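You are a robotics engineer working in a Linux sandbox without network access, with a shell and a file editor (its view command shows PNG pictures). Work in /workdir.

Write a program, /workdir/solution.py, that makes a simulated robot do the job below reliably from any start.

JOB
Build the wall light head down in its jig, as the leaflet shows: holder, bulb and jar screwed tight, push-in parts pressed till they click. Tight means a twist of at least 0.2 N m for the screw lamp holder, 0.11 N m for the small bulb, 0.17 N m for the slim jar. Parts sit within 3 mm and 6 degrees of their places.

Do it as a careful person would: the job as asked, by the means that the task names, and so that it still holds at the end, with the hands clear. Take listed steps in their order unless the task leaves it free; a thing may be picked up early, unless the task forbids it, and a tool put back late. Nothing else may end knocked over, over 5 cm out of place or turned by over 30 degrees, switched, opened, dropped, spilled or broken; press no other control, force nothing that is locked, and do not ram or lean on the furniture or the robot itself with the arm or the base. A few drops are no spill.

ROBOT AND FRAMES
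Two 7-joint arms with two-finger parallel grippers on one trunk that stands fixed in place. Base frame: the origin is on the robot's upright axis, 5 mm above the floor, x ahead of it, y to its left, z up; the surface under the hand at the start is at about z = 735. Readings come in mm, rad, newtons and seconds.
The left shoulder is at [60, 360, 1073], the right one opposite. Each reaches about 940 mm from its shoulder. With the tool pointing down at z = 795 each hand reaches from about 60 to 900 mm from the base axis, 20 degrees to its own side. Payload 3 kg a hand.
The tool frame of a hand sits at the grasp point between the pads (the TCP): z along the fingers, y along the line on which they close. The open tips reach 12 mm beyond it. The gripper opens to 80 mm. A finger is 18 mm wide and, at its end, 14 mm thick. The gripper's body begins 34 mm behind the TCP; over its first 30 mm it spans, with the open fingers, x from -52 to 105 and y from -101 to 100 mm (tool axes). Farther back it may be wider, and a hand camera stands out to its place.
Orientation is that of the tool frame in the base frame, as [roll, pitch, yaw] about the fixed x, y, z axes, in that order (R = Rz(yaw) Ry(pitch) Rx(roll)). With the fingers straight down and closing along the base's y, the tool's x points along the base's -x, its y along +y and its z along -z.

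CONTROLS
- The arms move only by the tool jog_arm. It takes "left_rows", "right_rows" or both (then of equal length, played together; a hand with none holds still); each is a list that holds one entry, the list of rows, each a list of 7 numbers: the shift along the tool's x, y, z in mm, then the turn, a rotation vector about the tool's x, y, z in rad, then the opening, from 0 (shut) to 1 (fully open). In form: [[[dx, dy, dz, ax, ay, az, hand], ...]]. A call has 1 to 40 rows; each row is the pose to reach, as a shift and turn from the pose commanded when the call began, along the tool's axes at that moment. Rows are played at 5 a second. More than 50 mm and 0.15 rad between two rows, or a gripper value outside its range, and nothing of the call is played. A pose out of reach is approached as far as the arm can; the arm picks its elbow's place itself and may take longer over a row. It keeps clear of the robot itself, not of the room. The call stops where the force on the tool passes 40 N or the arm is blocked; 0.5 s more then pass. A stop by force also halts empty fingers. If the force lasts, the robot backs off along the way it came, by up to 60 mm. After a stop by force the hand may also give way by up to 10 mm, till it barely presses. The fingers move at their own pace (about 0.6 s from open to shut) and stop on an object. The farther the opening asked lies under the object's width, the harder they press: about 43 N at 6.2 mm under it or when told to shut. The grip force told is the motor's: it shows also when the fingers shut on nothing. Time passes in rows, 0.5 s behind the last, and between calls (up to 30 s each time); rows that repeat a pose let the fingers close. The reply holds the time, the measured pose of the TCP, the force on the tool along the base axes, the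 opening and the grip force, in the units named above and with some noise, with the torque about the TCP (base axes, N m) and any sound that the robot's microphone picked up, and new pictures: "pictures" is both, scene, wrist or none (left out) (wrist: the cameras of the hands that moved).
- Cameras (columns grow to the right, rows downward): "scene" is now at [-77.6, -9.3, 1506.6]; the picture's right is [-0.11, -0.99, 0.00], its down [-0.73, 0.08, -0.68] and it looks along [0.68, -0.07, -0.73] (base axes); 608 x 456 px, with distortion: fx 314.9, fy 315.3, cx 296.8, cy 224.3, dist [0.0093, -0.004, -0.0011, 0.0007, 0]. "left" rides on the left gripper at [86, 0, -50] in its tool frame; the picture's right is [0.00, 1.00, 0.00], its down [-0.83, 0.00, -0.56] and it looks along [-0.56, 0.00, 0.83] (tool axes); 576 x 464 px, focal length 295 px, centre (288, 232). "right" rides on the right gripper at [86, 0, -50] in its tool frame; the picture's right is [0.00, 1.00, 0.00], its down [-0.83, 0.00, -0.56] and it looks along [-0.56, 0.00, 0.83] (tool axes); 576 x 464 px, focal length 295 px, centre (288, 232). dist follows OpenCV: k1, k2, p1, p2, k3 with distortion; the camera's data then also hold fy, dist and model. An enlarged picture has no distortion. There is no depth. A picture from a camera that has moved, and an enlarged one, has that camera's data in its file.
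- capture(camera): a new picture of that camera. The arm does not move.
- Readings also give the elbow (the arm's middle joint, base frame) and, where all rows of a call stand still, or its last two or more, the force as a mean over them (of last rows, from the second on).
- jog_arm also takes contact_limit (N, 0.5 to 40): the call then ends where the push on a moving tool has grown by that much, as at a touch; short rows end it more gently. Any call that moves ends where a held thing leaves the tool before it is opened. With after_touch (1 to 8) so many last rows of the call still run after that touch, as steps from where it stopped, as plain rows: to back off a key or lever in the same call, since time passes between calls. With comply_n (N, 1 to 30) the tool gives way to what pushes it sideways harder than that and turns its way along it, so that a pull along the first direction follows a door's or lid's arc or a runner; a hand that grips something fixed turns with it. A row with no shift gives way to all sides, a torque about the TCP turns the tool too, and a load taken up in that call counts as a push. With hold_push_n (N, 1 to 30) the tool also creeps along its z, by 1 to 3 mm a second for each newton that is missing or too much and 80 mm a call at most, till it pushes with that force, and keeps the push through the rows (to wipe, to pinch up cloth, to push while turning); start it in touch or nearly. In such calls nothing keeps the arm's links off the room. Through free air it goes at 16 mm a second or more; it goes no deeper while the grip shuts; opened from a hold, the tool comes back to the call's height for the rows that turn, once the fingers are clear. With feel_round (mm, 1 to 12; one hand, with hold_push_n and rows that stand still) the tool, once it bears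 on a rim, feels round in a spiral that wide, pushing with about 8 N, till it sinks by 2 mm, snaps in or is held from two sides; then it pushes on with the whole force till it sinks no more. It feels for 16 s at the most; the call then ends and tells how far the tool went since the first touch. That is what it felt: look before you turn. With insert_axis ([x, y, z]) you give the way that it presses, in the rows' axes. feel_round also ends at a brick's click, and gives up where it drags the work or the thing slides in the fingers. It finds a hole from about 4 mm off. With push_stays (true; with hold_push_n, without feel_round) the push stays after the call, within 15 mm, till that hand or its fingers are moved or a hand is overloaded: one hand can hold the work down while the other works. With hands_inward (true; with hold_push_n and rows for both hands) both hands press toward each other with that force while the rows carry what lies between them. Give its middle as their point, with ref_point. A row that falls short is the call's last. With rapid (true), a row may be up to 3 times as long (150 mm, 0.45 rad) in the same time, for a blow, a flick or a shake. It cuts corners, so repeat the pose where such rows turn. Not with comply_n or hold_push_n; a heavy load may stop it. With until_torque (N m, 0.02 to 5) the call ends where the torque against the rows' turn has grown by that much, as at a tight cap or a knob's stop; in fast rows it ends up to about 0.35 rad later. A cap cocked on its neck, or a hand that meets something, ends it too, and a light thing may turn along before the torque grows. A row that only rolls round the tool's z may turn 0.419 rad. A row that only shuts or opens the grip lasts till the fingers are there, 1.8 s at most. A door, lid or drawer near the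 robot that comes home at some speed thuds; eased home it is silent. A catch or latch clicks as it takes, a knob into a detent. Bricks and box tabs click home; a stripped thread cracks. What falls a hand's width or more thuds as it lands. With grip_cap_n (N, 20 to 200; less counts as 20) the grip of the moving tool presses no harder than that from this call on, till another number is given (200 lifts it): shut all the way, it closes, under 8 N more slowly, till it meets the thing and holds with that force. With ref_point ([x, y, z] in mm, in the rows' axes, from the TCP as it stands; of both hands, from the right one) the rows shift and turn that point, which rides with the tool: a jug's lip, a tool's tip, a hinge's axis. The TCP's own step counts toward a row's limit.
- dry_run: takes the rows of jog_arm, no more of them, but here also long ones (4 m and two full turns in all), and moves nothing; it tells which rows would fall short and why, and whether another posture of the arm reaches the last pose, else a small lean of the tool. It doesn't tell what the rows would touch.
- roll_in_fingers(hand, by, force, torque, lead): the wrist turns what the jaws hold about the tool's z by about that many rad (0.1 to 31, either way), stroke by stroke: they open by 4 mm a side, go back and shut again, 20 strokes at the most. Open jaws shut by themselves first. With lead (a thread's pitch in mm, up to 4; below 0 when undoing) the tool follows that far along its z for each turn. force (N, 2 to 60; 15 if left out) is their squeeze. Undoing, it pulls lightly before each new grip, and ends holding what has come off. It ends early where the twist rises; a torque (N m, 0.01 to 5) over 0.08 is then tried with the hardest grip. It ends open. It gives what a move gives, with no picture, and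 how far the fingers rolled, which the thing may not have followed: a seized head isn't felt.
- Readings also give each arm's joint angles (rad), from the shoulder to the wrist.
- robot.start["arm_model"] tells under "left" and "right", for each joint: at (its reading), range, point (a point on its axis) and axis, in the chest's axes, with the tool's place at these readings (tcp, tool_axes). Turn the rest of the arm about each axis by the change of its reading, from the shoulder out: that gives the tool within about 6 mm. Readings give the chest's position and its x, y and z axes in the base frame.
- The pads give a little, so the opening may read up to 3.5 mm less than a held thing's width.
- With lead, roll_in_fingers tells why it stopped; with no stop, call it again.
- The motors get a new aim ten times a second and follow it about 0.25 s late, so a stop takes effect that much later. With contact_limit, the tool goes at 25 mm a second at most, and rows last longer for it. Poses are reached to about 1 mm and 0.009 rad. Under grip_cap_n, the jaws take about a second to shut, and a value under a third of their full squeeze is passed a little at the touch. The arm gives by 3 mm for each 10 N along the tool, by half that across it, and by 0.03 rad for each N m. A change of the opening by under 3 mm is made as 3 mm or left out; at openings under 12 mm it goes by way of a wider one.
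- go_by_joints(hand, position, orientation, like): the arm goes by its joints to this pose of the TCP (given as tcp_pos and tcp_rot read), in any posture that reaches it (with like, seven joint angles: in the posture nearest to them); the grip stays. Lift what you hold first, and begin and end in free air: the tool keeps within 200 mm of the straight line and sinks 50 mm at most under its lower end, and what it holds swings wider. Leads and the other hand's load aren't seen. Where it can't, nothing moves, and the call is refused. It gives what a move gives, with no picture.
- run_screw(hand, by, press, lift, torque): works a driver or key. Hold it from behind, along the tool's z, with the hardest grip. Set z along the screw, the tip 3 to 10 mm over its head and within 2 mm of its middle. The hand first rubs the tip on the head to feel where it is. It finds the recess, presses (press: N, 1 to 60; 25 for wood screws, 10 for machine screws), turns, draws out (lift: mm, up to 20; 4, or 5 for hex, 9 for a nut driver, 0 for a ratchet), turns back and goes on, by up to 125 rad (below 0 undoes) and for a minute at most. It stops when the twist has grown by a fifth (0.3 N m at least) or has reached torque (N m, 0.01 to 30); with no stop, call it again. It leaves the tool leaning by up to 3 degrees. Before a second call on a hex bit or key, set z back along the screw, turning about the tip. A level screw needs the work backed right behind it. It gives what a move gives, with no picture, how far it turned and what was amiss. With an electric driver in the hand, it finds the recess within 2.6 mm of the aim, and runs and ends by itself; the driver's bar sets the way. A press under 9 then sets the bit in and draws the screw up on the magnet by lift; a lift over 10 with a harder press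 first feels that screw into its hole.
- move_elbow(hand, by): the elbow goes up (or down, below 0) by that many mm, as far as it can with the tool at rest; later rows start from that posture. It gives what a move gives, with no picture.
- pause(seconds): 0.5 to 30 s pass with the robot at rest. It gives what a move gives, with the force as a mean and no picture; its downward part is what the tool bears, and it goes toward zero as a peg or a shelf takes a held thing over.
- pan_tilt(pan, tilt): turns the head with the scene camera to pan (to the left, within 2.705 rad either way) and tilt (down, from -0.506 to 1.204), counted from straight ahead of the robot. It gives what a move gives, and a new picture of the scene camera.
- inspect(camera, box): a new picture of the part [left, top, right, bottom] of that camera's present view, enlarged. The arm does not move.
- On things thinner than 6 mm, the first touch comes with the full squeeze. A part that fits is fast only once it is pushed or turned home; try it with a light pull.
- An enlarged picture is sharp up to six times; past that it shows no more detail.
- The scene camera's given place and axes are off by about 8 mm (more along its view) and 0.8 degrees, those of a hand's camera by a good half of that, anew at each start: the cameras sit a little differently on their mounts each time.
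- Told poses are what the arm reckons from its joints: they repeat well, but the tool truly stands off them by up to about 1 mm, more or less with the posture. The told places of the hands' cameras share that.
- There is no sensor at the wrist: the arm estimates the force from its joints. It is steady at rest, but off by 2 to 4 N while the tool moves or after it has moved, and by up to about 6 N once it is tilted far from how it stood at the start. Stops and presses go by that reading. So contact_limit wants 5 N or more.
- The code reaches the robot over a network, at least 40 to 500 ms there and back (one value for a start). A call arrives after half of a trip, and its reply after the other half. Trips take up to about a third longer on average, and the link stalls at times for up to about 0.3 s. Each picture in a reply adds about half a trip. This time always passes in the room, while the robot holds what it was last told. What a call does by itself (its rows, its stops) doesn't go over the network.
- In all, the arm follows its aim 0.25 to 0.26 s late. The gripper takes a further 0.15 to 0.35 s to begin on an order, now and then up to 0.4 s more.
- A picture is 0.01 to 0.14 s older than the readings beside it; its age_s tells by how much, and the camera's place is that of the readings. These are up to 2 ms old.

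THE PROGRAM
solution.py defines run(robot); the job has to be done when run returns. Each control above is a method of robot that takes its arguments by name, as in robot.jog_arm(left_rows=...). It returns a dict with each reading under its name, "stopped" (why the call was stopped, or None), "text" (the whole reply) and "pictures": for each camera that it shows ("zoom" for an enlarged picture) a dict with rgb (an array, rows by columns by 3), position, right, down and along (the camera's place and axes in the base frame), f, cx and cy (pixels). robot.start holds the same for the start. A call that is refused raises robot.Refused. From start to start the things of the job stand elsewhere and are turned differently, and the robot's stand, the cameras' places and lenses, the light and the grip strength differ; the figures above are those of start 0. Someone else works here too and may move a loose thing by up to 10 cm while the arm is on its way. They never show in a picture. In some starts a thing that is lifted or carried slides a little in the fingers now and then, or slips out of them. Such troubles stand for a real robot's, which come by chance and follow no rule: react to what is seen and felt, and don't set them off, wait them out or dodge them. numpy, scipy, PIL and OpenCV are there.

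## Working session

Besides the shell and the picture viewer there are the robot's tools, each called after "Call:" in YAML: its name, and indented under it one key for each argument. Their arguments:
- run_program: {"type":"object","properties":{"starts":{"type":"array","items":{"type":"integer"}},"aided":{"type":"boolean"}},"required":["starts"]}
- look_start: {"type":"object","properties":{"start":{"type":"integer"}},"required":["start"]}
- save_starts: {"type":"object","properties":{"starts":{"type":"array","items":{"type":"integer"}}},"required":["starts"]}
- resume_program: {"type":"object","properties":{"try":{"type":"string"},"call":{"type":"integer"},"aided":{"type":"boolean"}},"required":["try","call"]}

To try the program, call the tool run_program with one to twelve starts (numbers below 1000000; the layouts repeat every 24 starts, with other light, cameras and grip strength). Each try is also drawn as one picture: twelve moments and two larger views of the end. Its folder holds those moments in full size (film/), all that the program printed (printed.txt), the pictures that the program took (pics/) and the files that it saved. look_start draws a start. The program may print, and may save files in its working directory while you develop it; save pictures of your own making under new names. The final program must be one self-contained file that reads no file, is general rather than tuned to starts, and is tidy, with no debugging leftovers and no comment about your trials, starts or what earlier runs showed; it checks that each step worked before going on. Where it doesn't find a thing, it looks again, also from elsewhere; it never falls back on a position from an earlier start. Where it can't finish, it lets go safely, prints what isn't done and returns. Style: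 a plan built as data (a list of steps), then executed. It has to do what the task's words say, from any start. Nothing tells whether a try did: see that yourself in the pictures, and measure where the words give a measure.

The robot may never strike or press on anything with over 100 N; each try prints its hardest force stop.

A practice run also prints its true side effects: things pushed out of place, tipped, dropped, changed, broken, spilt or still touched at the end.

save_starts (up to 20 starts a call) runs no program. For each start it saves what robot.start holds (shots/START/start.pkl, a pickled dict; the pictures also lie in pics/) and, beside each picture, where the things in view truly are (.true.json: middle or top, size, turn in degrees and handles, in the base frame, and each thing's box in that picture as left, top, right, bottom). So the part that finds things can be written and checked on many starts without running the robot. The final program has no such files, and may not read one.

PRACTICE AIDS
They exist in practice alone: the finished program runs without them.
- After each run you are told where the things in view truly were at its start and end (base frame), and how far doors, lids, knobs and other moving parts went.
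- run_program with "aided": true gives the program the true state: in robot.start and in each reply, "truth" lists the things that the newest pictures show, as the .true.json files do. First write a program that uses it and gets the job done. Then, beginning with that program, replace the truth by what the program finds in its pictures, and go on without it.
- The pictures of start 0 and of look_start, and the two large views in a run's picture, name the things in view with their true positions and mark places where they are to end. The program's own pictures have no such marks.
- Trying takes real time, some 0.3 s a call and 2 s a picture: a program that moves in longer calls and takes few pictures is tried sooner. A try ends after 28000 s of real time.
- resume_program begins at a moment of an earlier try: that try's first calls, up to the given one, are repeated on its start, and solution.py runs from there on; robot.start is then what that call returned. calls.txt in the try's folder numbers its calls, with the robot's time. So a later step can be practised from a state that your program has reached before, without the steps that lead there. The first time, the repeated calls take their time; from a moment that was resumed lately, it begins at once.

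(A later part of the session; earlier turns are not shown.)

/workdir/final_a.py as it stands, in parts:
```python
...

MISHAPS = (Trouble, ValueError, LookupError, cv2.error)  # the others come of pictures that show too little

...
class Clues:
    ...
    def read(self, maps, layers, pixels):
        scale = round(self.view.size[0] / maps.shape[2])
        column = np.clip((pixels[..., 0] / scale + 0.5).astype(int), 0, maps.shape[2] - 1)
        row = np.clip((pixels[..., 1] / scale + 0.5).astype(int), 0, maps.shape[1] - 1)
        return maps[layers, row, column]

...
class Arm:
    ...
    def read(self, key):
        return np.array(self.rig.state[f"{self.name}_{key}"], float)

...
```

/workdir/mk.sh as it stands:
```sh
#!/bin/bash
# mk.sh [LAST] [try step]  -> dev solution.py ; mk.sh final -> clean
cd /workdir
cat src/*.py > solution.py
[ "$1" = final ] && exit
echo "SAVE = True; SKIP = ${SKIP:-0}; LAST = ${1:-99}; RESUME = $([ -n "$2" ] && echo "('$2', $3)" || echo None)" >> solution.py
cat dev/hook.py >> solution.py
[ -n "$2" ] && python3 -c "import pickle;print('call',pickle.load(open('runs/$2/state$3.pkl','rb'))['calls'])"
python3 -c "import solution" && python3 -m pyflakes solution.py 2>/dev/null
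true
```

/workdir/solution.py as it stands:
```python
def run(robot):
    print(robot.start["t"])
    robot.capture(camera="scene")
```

Call:
resume_program:
  try: "031_start120"
  call: 1390

```text
start 120: the program ran to its end; ended at 1977 s after 1 calls; force stops 1, the hardest at 55 N; side effects: none; picture: runs/032_start120/film.png
truly, at the start (base frame, mm): lamp jig middle [643.0, 19.0, 798.0], turned 43.0 degrees; cone hood middle [739.0, 346.0, 833.0], turned -89.0 degrees; centring disc middle [839.0, 170.0, 765.0], turned -51.0 degrees; centring disc middle [648.0, 199.0, 768.0], turned -89.0 degrees; spacer tube middle [580.0, 285.0, 780.0], turned -149.0 degrees; drilled lid middle [611.0, 372.0, 765.0], turned -89.0 degrees; sealing sleeve middle [536.0, 353.0, 769.0], turned -69.0 degrees; bracket pipe middle [831.0, -289.0, 813.0], turned 39.0 degrees; wall plate middle [653.0, -406.0, 808.0], turned -89.0 degrees; screw lamp holder middle [533.0, 405.0, 772.0], turned -160.0 degrees; small bulb middle [510.0, 221.0, 773.0], turned 107.0 degrees; slim jar middle [845.0, -430.0, 780.0], turned 56.0 degrees; trim collar middle [644.0, -230.0, 770.0], turned -89.0 degrees; lever connector middle [547.0, -210.0, 775.0], turned -89.0 degrees; lever connector middle [522.0, -429.0, 765.0], turned 153.0 degrees; bracket cover middle [656.0, -336.0, 778.0], turned -89.0 degrees
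truly, at the end (base frame, mm): lamp jig middle [643.0, 19.0, 798.0], turned 43.0 degrees; cone hood middle [859.0, 26.0, 814.0], turned -86.0 degrees; centring disc middle [826.0, 63.0, 824.0], turned 22.0 degrees; centring disc middle [868.0, 17.0, 811.0], turned 18.0 degrees; spacer tube middle [846.0, 39.0, 817.0], turned -132.0 degrees; drilled lid middle [814.0, 75.0, 828.0], turned -28.0 degrees; sealing sleeve middle [810.0, 80.0, 828.0], turned 21.0 degrees; bracket pipe middle [777.0, 135.0, 829.0], turned 92.0 degrees; wall plate middle [779.0, 138.0, 769.0], turned 92.0 degrees; screw lamp holder middle [805.0, 85.0, 830.0], turned 113.0 degrees; small bulb middle [784.0, 108.0, 836.0], turned 101.0 degrees; slim jar middle [785.0, 107.0, 836.0], turned 50.0 degrees; trim collar middle [647.0, -229.0, 770.0], turned -89.0 degrees; bracket cover middle [777.0, 140.0, 783.0], turned 93.0 degrees; lamp body board middle [674.0, -306.0, 763.0], turned -89.0 degrees; lamp stack board middle [658.0, 283.0, 774.0], turned -89.0 degrees
1976.5
```

```bash
cd /workdir && ls runs/032_start120 runs/032_start120/* runs/031_start120 | head -50; wc -l runs/032_start120/calls.txt; sed -n '1,3p' runs/032_start120/calls.txt | cut -c1-300; grep -v -E "inspect|dry_run" runs/032_start120/calls.txt | awk '$1>1000' | cut -c1-200 | head -150
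```

```text
runs/032_start120/calls.txt
runs/032_start120/film.png
runs/032_start120/printed.txt
runs/032_start120/solution.py

runs/031_start120:

runs/032_start120:
calls.txt
film
film.png
pics
printed.txt
solution.py

runs/032_start120/film:
00_0s.png
01_39s.png
02_114s.png
03_174s.png
04_292s.png
05_409s.png
06_731s.png
07_1008s.png
08_1241s.png
09_1451s.png
10_1808s.png
11_1977s.png

runs/032_start120/pics:
1451_zoom.json
1451_zoom.png
1452_scene.json
1452_scene.png
1391 runs/032_start120/calls.txt
1 0.1 s dry_run
2 1.7 s jog_arm
3 3.1 s jog_arm
1002 1513.9 s jog_arm
1005 1517.5 s jog_arm
1007 1519.2 s jog_arm
1008 1521.2 s jog_arm
1009 1522.7 s jog_arm
1010 1524.3 s jog_arm
1011 1526.0 s jog_arm
1013 1531.5 s jog_arm
1014 1532.5 s jog_arm
1016 1536.0 s jog_arm
1018 1539.9 s jog_arm
1019 1541.7 s jog_arm
1024 1544.3 s jog_arm
1029 1546.7 s jog_arm
1030 1547.4 s jog_arm
1031 1548.2 s jog_arm
1032 1548.9 s jog_arm
1033 1550.8 s jog_arm
1035 1554.7 s jog_arm
1036 1556.2 s jog_arm
1037 1616.0 s roll_in_fingers
1038 1617.2 s jog_arm
1039 1618.8 s jog_arm
1041 1620.6 s jog_arm
1045 1624.6 s jog_arm
1049 1628.8 s jog_arm
1051 1632.4 s jog_arm
1054 1635.9 s jog_arm
1057 1640.8 s jog_arm
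1058 1644.6 s jog_arm
1061 1649.0 s jog_arm
1063 1650.2 s jog_arm
1064 1652.1 s jog_arm
1065 1654.2 s jog_arm
1066 1655.8 s jog_arm
1068 1660.4 s jog_arm
1069 1661.6 s jog_arm
1072 1665.1 s jog_arm
1073 1666.9 s jog_arm
1076 1671.0 s jog_arm
1078 1672.3 s jog_arm
1079 1673.2 s jog_arm
1080 1675.2 s jog_arm
1081 1676.7 s jog_arm
1082 1678.5 s jog_arm
1083 1680.1 s jog_arm
1085 1684.1 s jog_arm
1087 1687.9 s jog_arm
1089 1690.9 s jog_arm
1094 1693.6 s jog_arm
1099 1698.7 s jog_arm
1104 1705.2 s jog_arm
1105 1706.0 s jog_arm
1106 1706.8 s jog_arm
1107 1708.2 s jog_arm
1109 1711.0 s jog_arm
1110 1737.8 s roll_in_fingers
1111 1738.9 s jog_arm
1112 1740.5 s jog_arm
1114 1742.3 s jog_arm
1116 1743.5 s jog_arm
1118 1745.2 s jog_arm
1122 1748.8 s jog_arm
1126 1753.4 s jog_arm
1128 1755.5 s jog_arm
1131 1758.8 s jog_arm
1134 1764.4 s jog_arm
1135 1765.4 s jog_arm
1138 1769.1 s jog_arm
1139 1769.8 s jog_arm
1145 1773.3 s jog_arm
1151 1778.1 s jog_arm
1152 1781.9 s jog_arm
1153 1784.0 s jog_arm
1159 1788.3 s jog_arm
1160 1790.5 s jog_arm
1166 1793.8 s jog_arm
1172 1811.3 s jog_arm
1173 1813.4 s jog_arm
1179 1816.5 s jog_arm
1185 1820.2 s jog_arm
1191 1824.3 s jog_arm
1197 1828.9 s jog_arm
1198 1830.4 s jog_arm
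1204 1833.7 s jog_arm
1210 1836.6 s jog_arm
1216 1840.1 s jog_arm
1217 1840.8 s jog_arm
1223 1843.3 s jog_arm
1229 1845.9 s jog_arm
1231 1848.8 s jog_arm
1237 1851.9 s jog_arm
1243 1855.9 s jog_arm
1249 1860.0 s jog_arm
1255 1865.6 s jog_arm
1261 1869.0 s jog_arm
1267 1871.8 s jog_arm
1273 1875.5 s jog_arm
1279 1878.1 s jog_arm
1285 1910.5 s jog_arm
1287 1913.5 s jog_arm
1293 1916.6 s jog_arm
1299 1920.5 s jog_arm
1305 1924.6 s jog_arm
1311 1929.3 s jog_arm
1312 1930.8 s jog_arm
1318 1934.2 s jog_arm
1324 1937.0 s jog_arm
1330 1940.5 s jog_arm
1331 1941.3 s jog_arm
1337 1943.8 s jog_arm
1343 1946.4 s jog_arm
1345 1949.3 s jog_arm
1351 1952.5 s jog_arm
1357 1956.2 s jog_arm
1363 1960.4 s jog_arm
1369 1966.0 s jog_arm
1375 1969.4 s jog_arm
1381 1972.4 s jog_arm
1387 1976.2 s jog_arm
1391 1976.6 s capture
```

View /workdir/runs/032_start120/film.png

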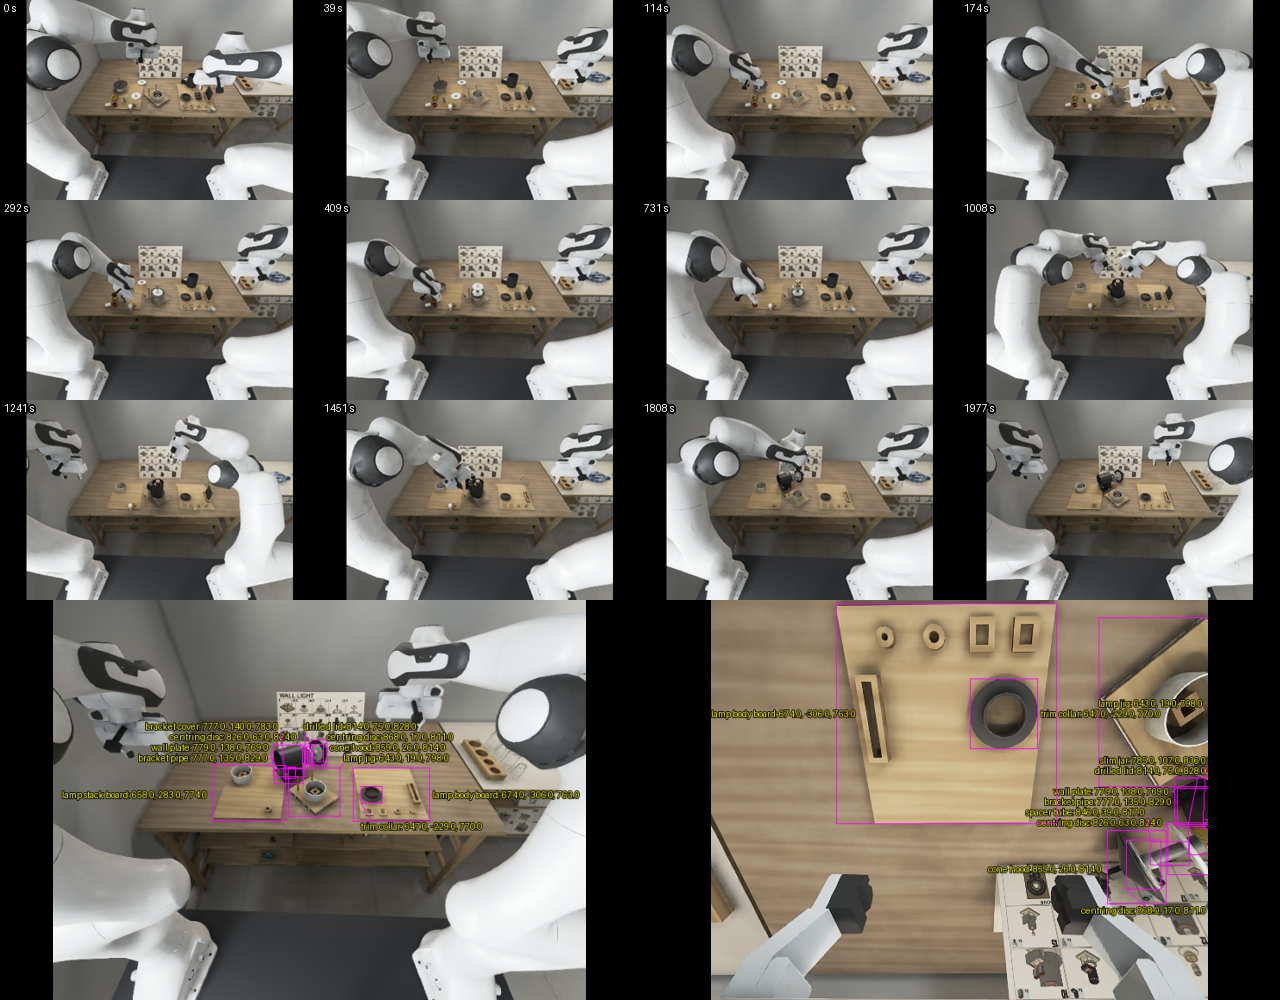

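```bash
cd /workdir && cat > dev/peek.py <<'E'
def run(robot):
    import numpy as np
    from PIL import Image
    print(robot.start["text"].replace("\n", " ; ")[:1500])
    ims = [robot.inspect(camera="scene", box=[160, 40, 470, 272])["pictures"]["zoom"]["rgb"]]
    ims += [robot.capture(camera=c)["pictures"][c]["rgb"] for c in ("left", "right")]
    h = min(i.shape[0] for i in ims)
    Image.fromarray(np.hstack([np.uint8(i)[:h] for i in ims])).save("peek.png")
E
cp dev/peek.py solution.py
```

```text
(no output)
```

Call:
resume_program:
  try: "031_start120"
  call: 1114

```text
start 120: the program ran to its end; ended at 1743 s after 3 calls; force stops 0; side effects: wl jar is still touched; wl bush does not stay where it was left; wl conn0 does not stay where it was left; wl cover does not stay where it was left; wl conn1 does not stay where it was left; wl plate does not stay where it was left; picture: runs/033_start120/film.png
truly, at the start (base frame, mm): lamp jig middle [643.0, 19.0, 798.0], turned 43.0 degrees; cone hood middle [739.0, 346.0, 833.0], turned -89.0 degrees; centring disc middle [839.0, 170.0, 765.0], turned -51.0 degrees; centring disc middle [648.0, 199.0, 768.0], turned -89.0 degrees; spacer tube middle [580.0, 285.0, 780.0], turned -149.0 degrees; drilled lid middle [611.0, 372.0, 765.0], turned -89.0 degrees; sealing sleeve middle [536.0, 353.0, 769.0], turned -69.0 degrees; bracket pipe middle [831.0, -289.0, 813.0], turned 39.0 degrees; wall plate middle [653.0, -406.0, 808.0], turned -89.0 degrees; screw lamp holder middle [533.0, 405.0, 772.0], turned -160.0 degrees; small bulb middle [510.0, 221.0, 773.0], turned 107.0 degrees; slim jar middle [845.0, -430.0, 780.0], turned 56.0 degrees; trim collar middle [644.0, -230.0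, 770.0], turned -89.0 degrees; lever connector middle [547.0, -210.0, 775.0], turned -89.0 degrees; lever connector middle [522.0, -429.0, 765.0], turned 153.0 degrees; bracket cover middle [656.0, -336.0, 778.0], turned -89.0 degrees
truly, at the end (base frame, mm): lamp jig middle [643.0, 19.0, 798.0], turned 43.0 degrees; cone hood middle [692.0, 5.0, 891.0], turned -120.0 degrees; centring disc middle [703.0, 7.0, 941.0], turned -84.0 degrees; drilled lid middle [707.0, 8.0, 958.0], turned -107.0 degrees; bracket pipe middle [710.0, 27.0, 919.0], turned 63.0 degrees; wall plate middle [736.0, 80.0, 905.0], turned 62.0 degrees; slim jar middle [716.0, 10.0, 1000.0], turned 10.0 degrees; trim collar middle [647.0, -229.0, 770.0], turned -89.0 degrees; bracket cover middle [730.0, 67.0, 911.0], turned 63.0 degrees; cable bush middle [747.0, 62.0, 931.0], turned 76.0 degrees; locking peg middle [722.0, 87.0, 926.0], turned 39.0 degrees; wall light leaflet middle [1017.0, -4.0, 882.0], turned -88.0 degrees; lamp stack board middle [658.0, 282.0, 774.0], turned -89.0 degrees; lamp body board middle [674.0, -306.0, 763.0], turned -89.0 degrees
t: 1742.3 ; left_tcp_pos: [720.1, 25.1, 1034.4] ; left_tcp_rot: [3.089, 0.103, 0.216] ; left_ft_force: [-9.6, -10.3, 28.6] ; left_ft_torque: [-1.96, 3.0, 0.02] ; left_grip_width: 80.0 ; left_finger_force: 1.2 ; left_joint angles: [0.183, 0.759, 0.424, 1.091, -0.183, 1.384, -2.377] ; left_elbow: [321.2, 276.9, 1250.9] ; right_tcp_pos: [502.0, -509.8, 1065.3] ; right_tcp_rot: [3.14, -0.204, 3.141] ; right_ft_force: [0.6, 0.5, -1.1] ; right_ft_torque: [0.0, 0.12, 0.0] ; right_grip_width: 80.0 ; right_finger_force: 0.1 ; right_joint angles: [-0.262, -0.117, -0.038, 2.189, -0.068, 1.267, -0.274] ; right_elbow: [101.9, -374.9, 1395.9] ;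 left joints allow a turn about the tool's z of: [1.396, -4.712] ; chest position: [-1.1, -0.1, 1072.9] ; chest axes: [[1.0, 0.0, 0.001], [0.0, 1.0, 0.0002], [-0.001, -0.0002, 1.0]] ; head pan, tilt: [0.021, 0.819]
```

View /workdir/runs/033_start120/peek.png

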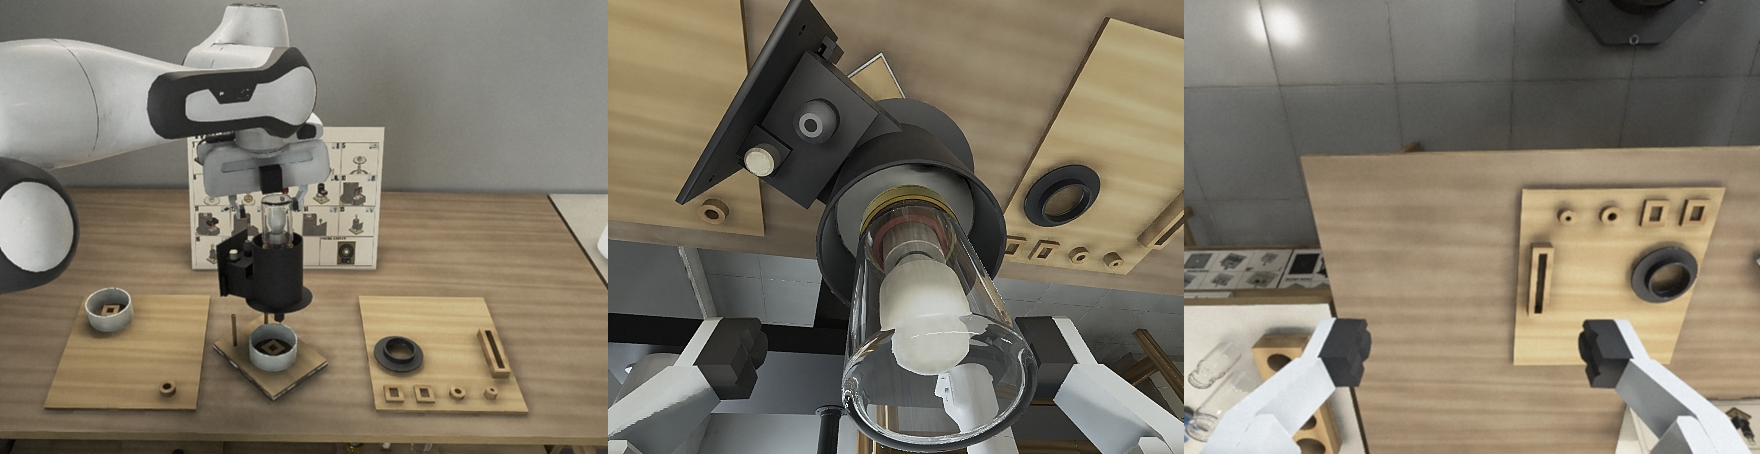

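```bash
cd /workdir && find runs -name log.txt | wc -l; find runs -name texts.txt | wc -l; find runs -type f | sed -E 's#runs/([0-9]+)_.*#\1#' | sort | uniq -c | tr '\n' ' '; echo; for f in $(find runs -name log.txt | sort); do grep -A3 "# roll_in_fingers" $f | grep -E "roll_in|grip " | sed -E "s/ +/ /g; s/\{'by[^}]*torque': ([0-9.]{4})[^}]*\}/T\1/; s/\{.*\}//" | paste - - | grep -E "T0.22" ; done | cut -c1-170 | tail -60
```

```text
65
65
      1 002       6 004       5 005       4 006      16 007       4 008      12 009      84 010      40 011      88 012     394 013     105 014    1667 015      20 016      17 017      62 018    1467 019    2259 020    2529 021      32 022      33 023    2639 024      49 025    1991 026      20 032      23 033 
```

```bash
cd /workdir && python3 - <<'E'
import glob,re
rows=[]
for f in sorted(glob.glob('runs/*/texts.txt')):
    L=open(f).read().splitlines()
    for i,l in enumerate(L):
        if ' roll_in_fingers ' in l[:30] and 'rose to the torque' in l and i+2<len(L):
            h=re.search(r"'hand': '(\w+)'",l)[1]; T=float(re.search(r"'torque': ([\d.]+)",l)[1])
            g=lambda s,k: re.search(h+'_'+k+r': ([^;]*)',s)[1].strip()
            rows.append((round(T,2),f.split('/')[1],[(g(s,'grip_width'),g(s,'finger_force')) for s in L[i:i+3]],g(l,'ft_force')))
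for r in sorted(rows): print(*r)
print(l[:50]); print([l for l in L if 'rose to the torque' in l][-1][:1800])
E
```

```text
0.15 015_start15 [('47.2', '0.1'), ('47.2', '0.1'), ('47.2', '0.1')] [2.5, -0.8, 0.0]
0.15 015_start18 [('47.3', '0.1'), ('47.3', '0.0'), ('47.3', '0.0')] [-0.3, 0.2, 1.4]
0.15 015_start19 [('45.9', '0.1'), ('45.9', '0.1'), ('45.9', '0.0')] [2.6, 0.0, -1.0]
0.15 015_start20 [('47.0', '0.2'), ('47.0', '0.0'), ('47.0', '0.1')] [-0.1, 0.2, 0.1]
0.15 018_start16 [('46.9', '0.2'), ('46.9', '0.2'), ('46.9', '0.0')] [1.5, 1.0, 0.2]
0.15 019_start28 [('46.1', '0.0'), ('46.1', '0.1'), ('46.1', '0.1')] [1.7, 1.4, -1.5]
0.15 019_start32 [('46.2', '0.1'), ('46.2', '0.0'), ('46.2', '0.1')] [1.6, 2.5, -1.1]
0.15 019_start35 [('47.2', '0.1'), ('47.2', '0.1'), ('47.2', '0.1')] [2.0, -1.6, 0.7]
0.15 019_start38 [('47.2', '0.2'), ('47.2', '0.1'), ('47.2', '0.2')] [-1.0, -0.2, -0.1]
0.15 019_start41 [('46.2', '0.1'), ('46.2', '0.0'), ('46.2', '0.0')] [0.8, -0.1, -0.2]
0.15 019_start47 [('47.4', '0.0'), ('47.4', '0.0'), ('47.4', '0.0')] [0.2, -1.1, -0.2]
0.15 020_start48 [('46.1', '0.1'), ('46.1', '0.0'), ('46.1', '0.1')] [0.2, 0.0, 0.3]
0.15 020_start49 [('46.4', '0.1'), ('46.4', '0.1'), ('46.4', '0.1')] [0.8, -0.6, 0.7]
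0.15 020_start51 [('47.0', '0.0'), ('47.0', '0.1'), ('47.0', '0.0')] [0.0, 0.2, 1.0]
0.15 020_start53 [('46.2', '0.0'), ('46.2', '0.1'), ('46.2', '0.2')] [0.1, 2.0, 1.2]
0.15 020_start58 [('46.4', '0.0'), ('46.4', '0.1'), ('46.4', '0.1')] [-1.0, -0.5, -1.1]
0.15 020_start62 [('46.2', '0.0'), ('46.2', '0.1'), ('46.2', '0.0')] [1.1, -1.8, 0.0]
0.15 020_start69 [('46.4', '0.0'), ('46.4', '0.1'), ('46.4', '0.1')] [-0.2, 0.6, 1.3]
0.15 021_start52 [('46.8', '0.1'), ('46.8', '0.0'), ('46.8', '0.3')] [1.3, 0.6, -0.5]
0.15 021_start56 [('46.1', '0.1'), ('46.1', '0.1'), ('46.1', '0.2')] [-1.6, 0.8, 1.1]
0.15 021_start59 [('46.8', '0.0'), ('46.8', '0.0'), ('46.8', '0.0')] [-1.8, 0.3, 0.1]
0.15 021_start61 [('45.8', '0.0'), ('45.8', '0.1'), ('45.8', '0.0')] [-1.4, -1.5, 1.5]
0.15 021_start64 [('46.2', '0.1'), ('46.2', '0.1'), ('46.2', '0.0')] [2.5, -2.1, -1.6]
0.15 021_start65 [('46.3', '0.1'), ('46.3', '0.1'), ('46.3', '0.1')] [0.9, 0.0, -0.7]
0.15 021_start71 [('46.2', '0.1'), ('46.2', '0.1'), ('46.2', '0.0')] [-0.3, 0.9, 0.7]
0.15 021_start74 [('45.9', '0.1'), ('45.9', '0.1'), ('45.9', '0.0')] [0.3, -3.2, -0.1]
0.15 023_start50 [('47.2', '0.0'), ('47.2', '0.0'), ('47.2', '0.0')] [-0.3, 0.5, -0.2]
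0.15 024_start54 [('47.2', '0.1'), ('47.2', '0.0'), ('47.2', '0.0')] [1.9, -3.0, -1.7]
0.15 024_start57 [('47.3', '0.1'), ('47.3', '0.0'), ('47.3', '0.0')] [0.0, 0.4, 1.6]
0.15 024_start60 [('46.2', '0.1'), ('46.2', '0.1'), ('46.2', '0.0')] [-0.3, -0.1, 1.6]
0.15 024_start63 [('46.1', '0.0'), ('46.1', '0.1'), ('46.1', '0.1')] [-0.7, -0.1, -1.6]
0.15 024_start66 [('47.0', '0.0'), ('47.0', '0.1'), ('47.0', '0.0')] [1.4, -1.8, 0.1]
0.15 024_start67 [('46.2', '0.0'), ('46.2', '0.2'), ('46.2', '0.0')] [-0.8, 0.5, 1.1]
0.15 024_start70 [('47.1', '0.0'), ('47.1', '0.0'), ('47.1', '0.0')] [-0.7, 1.1, 0.8]
0.15 025_start60 [('46.2', '0.1'), ('46.2', '0.1'), ('46.2', '0.0')] [1.1, 1.2, 1.4]
0.15 026_start68 [('47.1', '0.1'), ('47.1', '0.0'), ('47.1', '0.0')] [-1.0, 0.0, 0.6]
0.15 026_start78 [('47.0', '0.0'), ('47.0', '0.0'), ('47.0', '0.0')] [-0.8, 0.5, -0.9]
0.15 026_start79 [('46.1', '0.1'), ('46.1', '0.1'), ('46.1', '0.2')] [-0.9, -0.4, 0.2]
0.15 026_start87 [('47.1', '0.1'), ('47.1', '0.0'), ('47.1', '0.1')] [1.2, -1.5, 0.1]
0.15 026_start89 [('46.2', '0.1'), ('46.2', '0.1'), ('46.2', '0.2')] [0.4, -2.2, 0.6]
0.15 026_start91 [('45.8', '0.0'), ('45.8', '0.0'), ('45.8', '0.0')] [0.5, 0.8, 0.8]
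0.23 015_start15 [('65.5', '0.0'), ('65.5', '0.1'), ('65.5', '0.0')] [-0.2, 0.0, -0.6]
0.23 015_start16 [('64.2', '0.1'), ('64.2', '0.1'), ('64.2', '0.0')] [1.6, 0.9, 0.5]
0.23 015_start18 [('65.3', '0.0'), ('65.3', '0.0'), ('65.3', '0.1')] [0.1, -2.1, 2.0]
0.23 015_start19 [('65.9', '0.1'), ('65.9', '0.0'), ('65.9', '0.0')] [-2.3, -1.2, -1.0]
0.23 015_start20 [('64.3', '0.0'), ('64.3', '0.1'), ('64.3', '0.1')] [-1.1, 0.1, 1.0]
0.23 018_start16 [('64.2', '0.1'), ('64.2', '0.1'), ('64.2', '0.0')] [0.1, 0.4, -0.1]
0.23 018_start16 [('66.0', '0.0'), ('66.0', '0.2'), ('66.0', '0.0')] [0.8, -1.1, 0.5]
0.23 019_start28 [('65.5', '0.0'), ('65.5', '0.0'), ('65.5', '0.0')] [1.1, 2.0, -0.9]
0.23 019_start32 [('64.7', '0.1'), ('64.7', '0.1'), ('64.7', '0.1')] [0.3, 0.0, -0.6]
0.23 019_start35 [('65.2', '0.0'), ('65.2', '0.0'), ('65.2', '0.1')] [1.2, -0.7, -0.5]
0.23 019_start38 [('64.4', '0.0'), ('64.4', '0.1'), ('64.4', '0.1')] [-3.0, 0.3, 0.0]
0.23 019_start41 [('65.3', '0.0'), ('65.3', '0.0'), ('65.3', '0.1')] [1.0, 0.0, 1.2]
0.23 020_start48 [('64.0', '0.1'), ('64.0', '0.1'), ('64.0', '0.0')] [0.9, 0.3, 0.4]
0.23 020_start49 [('65.6', '0.1'), ('65.6', '0.0'), ('65.6', '0.0')] [0.7, -1.2, -0.2]
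0.23 020_start50 [('64.2', '0.0'), ('64.2', '0.0'), ('64.2', '0.1')] [1.7, -1.5, -1.9]
0.23 020_start51 [('66.1', '0.1'), ('66.1', '0.1'), ('66.1', '0.0')] [-0.6, 1.3, -0.2]
0.23 020_start53 [('65.1', '0.1'), ('65.1', '0.0'), ('65.1', '0.0')] [0.7, 2.6, 1.3]
0.23 020_start53 [('65.8', '0.0'), ('65.6', '0.0'), ('50.8', '42.1')] [0.7, 3.3, 1.3]
0.23 020_start58 [('64.3', '0.0'), ('64.3', '0.1'), ('64.3', '0.2')] [-0.3, -1.8, -1.7]
0.23 020_start62 [('66.0', '0.0'), ('66.0', '0.1'), ('66.0', '0.1')] [0.5, 1.0, 1.3]
0.23 020_start69 [('64.2', '0.1'), ('64.2', '0.0'), ('64.2', '0.0')] [2.4, -0.8, 1.3]
0.23 021_start52 [('65.5', '0.1'), ('65.5', '0.1'), ('65.5', '0.1')] [1.0, 0.1, 1.4]
0.23 021_start56 [('66.0', '0.0'), ('66.0', '0.1'), ('66.0', '0.0')] [0.4, 0.3, 0.6]
0.23 021_start59 [('65.9', '0.2'), ('65.9', '0.0'), ('65.9', '0.1')] [1.6, 0.7, 1.5]
0.23 021_start61 [('64.0', '0.1'), ('64.0', '0.1'), ('64.0', '0.1')] [-0.1, -1.4, 0.1]
0.23 021_start64 [('64.8', '0.1'), ('64.8', '0.1'), ('64.8', '0.1')] [0.5, -1.5, -1.4]
0.23 021_start65 [('65.2', '0.1'), ('65.2', '0.2'), ('65.2', '0.0')] [-0.7, 1.3, 0.0]
0.23 021_start71 [('65.3', '0.0'), ('65.3', '0.0'), ('65.3', '0.0')] [-1.1, 1.7, 0.4]
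0.23 021_start74 [('64.4', '0.1'), ('64.4', '0.1'), ('64.4', '0.0')] [0.0, -0.5, 0.8]
0.23 024_start54 [('65.8', '0.0'), ('65.8', '0.1'), ('65.8', '0.1')] [0.9, -0.9, -0.6]
0.23 024_start55 [('64.3', '0.1'), ('64.3', '0.2'), ('64.3', '0.0')] [1.3, -0.3, -1.0]
0.23 024_start57 [('64.3', '0.0'), ('64.3', '0.0'), ('64.3', '0.0')] [-0.4, -0.1, 1.5]
0.23 024_start60 [('66.4', '0.1'), ('66.4', '0.1'), ('66.4', '0.1')] [1.7, 2.5, 1.3]
0.23 024_start63 [('65.8', '0.1'), ('65.8', '0.0'), ('65.8', '0.0')] [-0.2, -1.9, -1.5]
0.23 024_start66 [('66.0', '0.0'), ('66.0', '0.1'), ('66.0', '0.1')] [2.9, 1.3, -0.7]
0.23 024_start67 [('65.9', '0.1'), ('65.9', '0.2'), ('65.9', '0.0')] [-0.1, -0.8, 0.9]
0.23 024_start70 [('66.7', '0.2'), ('66.7', '0.0'), ('66.7', '0.1')] [0.1, 0.8, -0.7]
0.23 025_start60 [('64.3', '0.0'), ('64.3', '0.0'), ('64.3', '0.2')] [-1.3, 0.5, -0.1]
0.23 026_start68 [('65.8', '0.0'), ('65.8', '0.1'), ('65.8', '0.0')] [-2.1, -0.2, 1.1]
0.23 026_start78 [('65.9', '0.0'), ('65.9', '0.0'), ('65.9', '0.2')] [-0.6, -1.1, 0.5]
0.23 026_start79 [('64.4', '0.2'), ('64.4', '0.2'), ('64.4', '0.1')] [-1.5, -0.6, -0.3]
0.23 026_start87 [('65.7', '0.1'), ('65.7', '0.0'), ('65.7', '0.0')] [2.1, -0.3, 0.0]
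0.23 026_start89 [('66.0', '0.1'), ('66.0', '0.1'), ('66.0', '0.1')] [-1.1, 0.0, 1.8]
0.23 026_start91 [('66.1', '0.0'), ('66.1', '0.2'), ('66.1', '0.1')] [1.0, 0.4, -1.0]
0.27 013_start12 [('42.6', '0.0'), ('42.6', '0.0'), ('42.6', '0.1')] [-0.2, 0.7, -0.5]
0.27 013_start13 [('40.9', '0.1'), ('40.9', '0.0'), ('40.9', '0.1')] [1.2, -1.1, -2.6]
0.27 013_start14 [('41.2', '0.0'), ('41.2', '0.1'), ('41.2', '0.1')] [0.3, 0.1, -0.4]
0.27 013_start15 [('40.8', '0.0'), ('40.8', '0.0'), ('40.8', '0.0')] [1.7, -1.3, 2.1]
0.27 015_start14 [('40.8', '0.1'), ('40.8', '0.0'), ('40.8', '0.1')] [-0.6, 0.8, -1.0]
0.27 015_start15 [('40.2', '0.1'), ('40.2', '0.0'), ('40.2', '0.1')] [1.7, -0.6, 1.8]
0.27 015_start16 [('40.5', '0.0'), ('40.5', '0.1'), ('40.5', '0.2')] [-1.4, -0.7, 1.5]
0.27 015_start18 [('40.5', '0.1'), ('40.5', '0.0'), ('40.5', '0.0')] [0.3, -0.5, -0.1]
0.27 015_start19 [('41.8', '0.0'), ('41.8', '0.1'), ('41.8', '0.1')] [-1.5, -0.1, 0.4]
0.27 015_start20 [('40.1', '0.2'), ('40.1', '0.1'), ('40.1', '0.1')] [1.3, -1.4, -0.7]
0.27 019_start28 [('40.4', '0.1'), ('40.4', '0.0'), ('40.4', '0.0')] [0.2, -1.3, 1.2]
0.27 019_start32 [('40.3', '0.1'), ('40.3', '0.0'), ('40.3', '0.1')] [-0.3, 0.2, -0.5]
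0.27 019_start32 [('40.3', '0.2'), ('40.3', '0.1'), ('40.3', '0.0')] [-0.3, 1.7, 0.0]
0.27 019_start32 [('40.9', '0.0'), ('25.8', '42.2'), ('25.8', '41.8')] [-0.2, 1.3, -0.3]
0.27 019_start32 [('40.9', '0.0'), ('40.9', '0.0'), ('40.9', '0.1')] [-2.1, -0.2, 1.7]
0.27 019_start32 [('40.9', '0.0'), ('40.9', '0.1'), ('40.9', '0.0')] [-1.1, 1.0, -0.3]
0.27 019_start32 [('40.9', '0.0'), ('40.9', '0.1'), ('40.9', '0.1')] [-0.7, 0.9, 0.3]
0.27 019_start32 [('41.2', '0.0'), ('41.2', '0.0'), ('41.2', '0.1')] [1.4, 0.5, -0.8]
0.27 019_start32 [('41.2', '0.0'), ('41.2', '0.1'), ('41.2', '0.1')] [-0.5, 0.4, 0.6]
0.27 019_start32 [('41.2', '0.0'), ('41.2', '0.2'), ('41.2', '0.0')] [-0.7, 0.5, 0.7]
0.27 019_start32 [('41.2', '0.1'), ('41.2', '0.0'), ('41.2', '0.0')] [-0.3, 1.1, -0.7]
0.27 019_start32 [('41.4', '0.0'), ('41.4', '0.0'), ('41.4', '0.0')] [-0.4, 0.8, 0.6]
0.27 019_start32 [('41.4', '0.1'), ('41.4', '0.0'), ('41.4', '0.1')] [0.8, 0.4, -0.4]
0.27 019_start32 [('41.4', '0.1'), ('41.4', '0.1'), ('41.4', '0.1')] [-0.2, 0.5, 0.5]
0.27 019_start32 [('41.7', '0.0'), ('41.7', '0.1'), ('41.7', '0.1')] [0.0, 1.5, 0.4]
0.27 019_start32 [('41.7', '0.1'), ('41.7', '0.0'), ('41.7', '0.0')] [-0.2, 1.3, 1.1]
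0.27 019_start32 [('41.7', '0.2'), ('41.7', '0.1'), ('41.7', '0.1')] [-0.8, 0.4, -0.4]
0.27 019_start32 [('42.0', '0.0'), ('42.0', '0.0'), ('42.0', '0.1')] [-0.1, -0.1, 1.3]
0.27 019_start32 [('42.0', '0.1'), ('42.0', '0.0'), ('42.0', '0.1')] [-0.8, 1.3, -0.5]
0.27 019_start35 [('40.3', '0.1'), ('40.3', '0.1'), ('40.3', '0.1')] [0.3, 0.4, 2.2]
0.27 019_start38 [('40.6', '0.2'), ('40.6', '0.1'), ('40.6', '0.1')] [-0.6, -0.2, -0.3]
0.27 019_start41 [('40.5', '0.1'), ('40.5', '0.1'), ('40.5', '0.0')] [0.9, 1.4, -1.2]
0.27 019_start47 [('42.2', '0.1'), ('42.2', '0.0'), ('42.2', '0.1')] [0.6, -0.4, 0.0]
0.27 020_start48 [('40.7', '0.0'), ('40.7', '0.1'), ('40.7', '0.0')] [-0.8, -0.9, -0.5]
0.27 020_start49 [('40.8', '0.0'), ('40.8', '0.1'), ('40.8', '0.0')] [0.4, 1.4, 1.3]
0.27 020_start50 [('41.3', '0.1'), ('41.3', '0.1'), ('41.3', '0.0')] [0.6, 1.1, 1.0]
0.27 020_start51 [('40.3', '0.0'), ('40.3', '0.0'), ('40.3', '0.1')] [0.0, -0.3, -2.8]
0.27 020_start53 [('40.9', '0.0'), ('40.9', '0.2'), ('40.9', '0.0')] [2.0, -0.6, 1.1]
0.27 020_start58 [('41.3', '0.0'), ('41.3', '0.0'), ('41.3', '0.0')] [-0.2, -0.6, -0.3]
0.27 020_start62 [('40.5', '0.2'), ('40.5', '0.0'), ('40.5', '0.0')] [-0.4, 0.3, 0.9]
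0.27 020_start69 [('40.3', '0.1'), ('40.3', '0.1'), ('40.3', '0.1')] [-1.3, -1.0, -0.8]
0.27 021_start52 [('40.0', '0.1'), ('40.0', '0.0'), ('40.0', '0.0')] [-0.5, -1.2, 2.3]
0.27 021_start56 [('41.3', '0.1'), ('41.3', '0.1'), ('41.3', '0.0')] [1.3, -0.4, 0.9]
0.27 021_start59 [('40.0', '0.0'), ('40.0', '0.0'), ('40.0', '0.0')] [-0.2, 2.0, -0.2]
0.27 021_start61 [('40.3', '0.0'), ('40.3', '0.1'), ('40.3', '0.2')] [-0.4, -0.9, 1.1]
0.27 021_start64 [('40.2', '0.1'), ('40.2', '0.0'), ('40.2', '0.1')] [-1.5, 0.9, 0.9]
0.27 021_start65 [('41.7', '0.1'), ('41.7', '0.0'), ('41.7', '0.0')] [2.4, 2.1, 1.8]
0.27 021_start71 [('40.8', '0.1'), ('40.8', '0.0'), ('40.8', '0.1')] [0.1, 0.0, 0.8]
0.27 021_start74 [('41.4', '0.0'), ('41.4', '0.0'), ('41.4', '0.1')] [0.2, -1.7, -0.4]
0.27 024_start54 [('40.5', '0.1'), ('40.5', '0.1'), ('40.5', '0.1')] [-0.2, 1.7, 1.8]
0.27 024_start55 [('41.6', '0.1'), ('41.6', '0.1'), ('41.6', '0.0')] [-0.1, -1.9, -0.4]
0.27 024_start57 [('41.1', '0.0'), ('41.1', '0.0'), ('41.1', '0.0')] [0.8, -1.1, -0.6]
0.27 024_start60 [('40.3', '0.0'), ('40.3', '0.2'), ('40.3', '0.0')] [1.2, -1.6, 1.7]
0.27 024_start63 [('41.2', '0.0'), ('41.2', '0.1'), ('41.2', '0.2')] [-1.4, -0.7, -0.6]
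0.27 024_start66 [('41.5', '0.1'), ('41.5', '0.1'), ('41.5', '0.1')] [0.5, -2.4, -1.0]
0.27 024_start67 [('40.5', '0.0'), ('40.5', '0.1'), ('40.5', '0.0')] [-0.4, -0.5, 0.3]
0.27 024_start70 [('40.6', '0.1'), ('40.6', '0.1'), ('40.6', '0.1')] [-2.1, 1.4, -0.8]
0.27 026_start68 [('41.4', '0.1'), ('41.4', '0.0'), ('41.4', '0.0')] [-1.9, 1.6, -0.6]
0.27 026_start78 [('40.3', '0.1'), ('40.3', '0.1'), ('40.3', '0.0')] [-1.2, -2.1, 0.1]
0.27 026_start79 [('40.7', '0.1'), ('40.7', '0.1'), ('40.7', '0.0')] [-1.2, 0.5, 0.2]
0.27 026_start80 [('40.7', '0.1'), ('40.7', '0.1'), ('40.7', '0.0')] [1.7, 0.5, -1.2]
0.27 026_start87 [('41.2', '0.1'), ('41.2', '0.1'), ('41.2', '0.1')] [1.7, 1.1, -0.2]
0.27 026_start89 [('40.1', '0.1'), ('40.1', '0.1'), ('40.1', '0.1')] [-0.9, -0.1, 0.2]
0.27 026_start91 [('41.6', '0.1'), ('41.6', '0.0'), ('41.6', '0.2')] [0.2, -0.4, -0.6]
1198 jog_arm {} t: 2250.1 ; left_tcp_pos: [503.9, 
1118 roll_in_fingers {'hand': 'left', 'by': 30, 'force': 20, 'torque': 0.22950000000000004, 'lead': 3} t: 2114.1 ; left_tcp_pos: [497.3, 78.3, 980.4] ; left_tcp_rot: [3.128, 0.0, 1.086] ; left_ft_force: [1.0, 0.4, -1.0] ; left_mean force: [1.12, 0.26, -0.92] ; left_ft_torque: [-0.06, 0.0, -0.27] ; left_grip_width: 66.1 ; left_finger_force: 0.0 ; left_joint angles: [0.41, 0.03, 0.164, 2.288, -0.009, 0.81, -1.477] ; left_elbow: [138.1, 312.0, 1385.9] ; right_tcp_pos: [503.9, -440.5, 1053.3] ; right_tcp_rot: [-3.14, -0.197, -3.14] ; right_ft_force: [-0.9, 0.2, -0.7] ; right_mean force: [-0.86, 0.18, -0.65] ; right_ft_torque: [-0.01, -0.2, 0.17] ; right_grip_width: 79.8 ; right_finger_force: 0.1 ; right_joint angles: [-0.572, -0.171, 0.391, 2.262, 0.026, 1.23, -0.204] ; right_elbow: [95.0, -345.0, 1397.2] ; chest position: [-0.3, 0.0, 1073.1] ; chest axes: [[1.0, 0.0, 0.0],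 [0.0, 1.0, 0.0], [0.0, 0.0, 1.0]] ; head pan, tilt: [0.07, 0.824] ; fingers rolled: 4.677 ; strokes: 4 ; stopped: the twist at the wrist rose to the torque asked for
```

```bash
cd /workdir && ./mk.sh && cat >> solution.py <<'E'
_full = run
def run(robot):
    if robot.start['t'] < 5: return _full(robot)
    from PIL import Image
    def show(r, tag):
        print(tag, ' ; '.join(l for l in r['text'].split('\n') if not l.startswith(('right', 'chest', 'head')))[:900])
        ims = [robot.inspect(camera="scene", box=[160, 40, 470, 272])["pictures"]["zoom"]["rgb"], robot.capture(camera='left')["pictures"]['left']["rgb"]]
        h = min(i.shape[0] for i in ims); Image.fromarray(np.hstack([np.uint8(i)[:h] for i in ims])).save(f"peek{tag}.png")
    show(robot.start, 0)
    w = max(56, robot.start['left_grip_width']) / 80
    show(robot.jog_arm(left_rows=[[[0, 0, 0, 0, 0, 0, w]] * 3]), 1)
    show(robot.jog_arm(left_rows=[[[0, 0, -10 * k, 0, 0, 0, w] for k in range(1, 6)]]), 2)
E
python3 -c "import solution"
```

```text
(no output)
```

Call:
resume_program:
  try: "031_start120"
  call: 1110

```text
start 120: the program ran to its end; ended at 1742 s after 8 calls; force stops 0; side effects: wl jar is still touched; picture: runs/034_start120/film.png
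truly, at the start (base frame, mm): lamp jig middle [643.0, 19.0, 798.0], turned 43.0 degrees; cone hood middle [739.0, 346.0, 833.0], turned -89.0 degrees; centring disc middle [839.0, 170.0, 765.0], turned -51.0 degrees; centring disc middle [648.0, 199.0, 768.0], turned -89.0 degrees; spacer tube middle [580.0, 285.0, 780.0], turned -149.0 degrees; drilled lid middle [611.0, 372.0, 765.0], turned -89.0 degrees; sealing sleeve middle [536.0, 353.0, 769.0], turned -69.0 degrees; bracket pipe middle [831.0, -289.0, 813.0], turned 39.0 degrees; wall plate middle [653.0, -406.0, 808.0], turned -89.0 degrees; screw lamp holder middle [533.0, 405.0, 772.0], turned -160.0 degrees; small bulb middle [510.0, 221.0, 773.0], turned 107.0 degrees; slim jar middle [845.0, -430.0, 780.0], turned 56.0 degrees; trim collar middle [644.0, -230.0, 770.0], turned -89.0 degrees; lever connector middle [547.0, -210.0, 775.0], turned -89.0 degrees; lever connector middle [522.0, -429.0, 765.0], turned 153.0 degrees; bracket cover middle [656.0, -336.0, 778.0], turned -89.0 degrees
truly, at the end (base frame, mm): lamp jig middle [643.0, 19.0, 798.0], turned 43.0 degrees; cone hood middle [634.0, 4.0, 890.0], turned -139.0 degrees; centring disc middle [635.0, 5.0, 941.0], turned -102.0 degrees; drilled lid middle [635.0, 5.0, 958.0], turned -126.0 degrees; bracket pipe middle [652.0, 21.0, 922.0], turned 44.0 degrees; wall plate middle [695.0, 62.0, 915.0], turned 44.0 degrees; slim jar middle [635.0, 6.0, 1002.0], turned -8.0 degrees; trim collar middle [647.0, -229.0, 770.0], turned -89.0 degrees; bracket cover middle [685.0, 53.0, 920.0], turned 44.0 degrees; cable bush middle [694.0, 43.0, 943.0], turned 58.0 degrees; locking peg middle [679.0, 74.0, 933.0], turned 20.0 degrees; lamp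 stack board middle [658.0, 282.0, 774.0], turned -89.0 degrees; lamp body board middle [674.0, -306.0, 763.0], turned -89.0 degrees; wall light leaflet middle [1017.0, -4.0, 882.0], turned -88.0 degrees
0 t: 1737.8 ; left_tcp_pos: [637.1, 14.6, 991.3] ; left_tcp_rot: [3.133, 0.0, -0.1] ; left_ft_force: [1.8, 2.7, -1.1] ; left_mean force: [1.83, 1.91, -1.25] ; left_ft_torque: [-0.17, 0.13, 0.07] ; left_grip_width: 66.3 ; left_finger_force: 0.1 ; left_joint angles: [0.129, 0.496, 0.483, 1.651, -0.248, 1.054, -2.553] ; left_elbow: [268.0, 293.9, 1316.1] ; fingers rolled: 4.381 ; strokes: 4 ; stopped: the twist at the wrist rose to the torque asked for
1 t: 1739.4 ; left_tcp_pos: [637.1, 14.6, 991.3] ; left_tcp_rot: [3.133, 0.0, -0.1] ; left_ft_force: [1.8, 2.9, -1.1] ; left_mean force: [1.85, 2.81, -1.13] ; left_ft_torque: [-0.16, 0.14, 0.07] ; left_grip_width: 66.3 ; left_finger_force: 0.1 ; left_joint angles: [0.129, 0.496, 0.483, 1.651, -0.248, 1.054, -2.555] ; left_elbow: [268.0, 293.9, 1316.1] ; left joints allow a turn about the tool's z of: [1.396, -4.887]
2 t: 1741.4 ; left_tcp_pos: [636.3, 13.4, 1039.2] ; left_tcp_rot: [3.13, 0.003, -0.101] ; left_ft_force: [0.8, -0.3, -10.5] ; left_ft_torque: [-0.27, 0.22, -0.06] ; left_grip_width: 66.7 ; left_finger_force: 0.1 ; left_joint angles: [0.122, 0.45, 0.503, 1.592, -0.218, 1.155, -2.573] ; left_elbow: [256.0, 296.0, 1325.9] ; left joints allow a turn about the tool's z of: [1.396, -4.887]
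```

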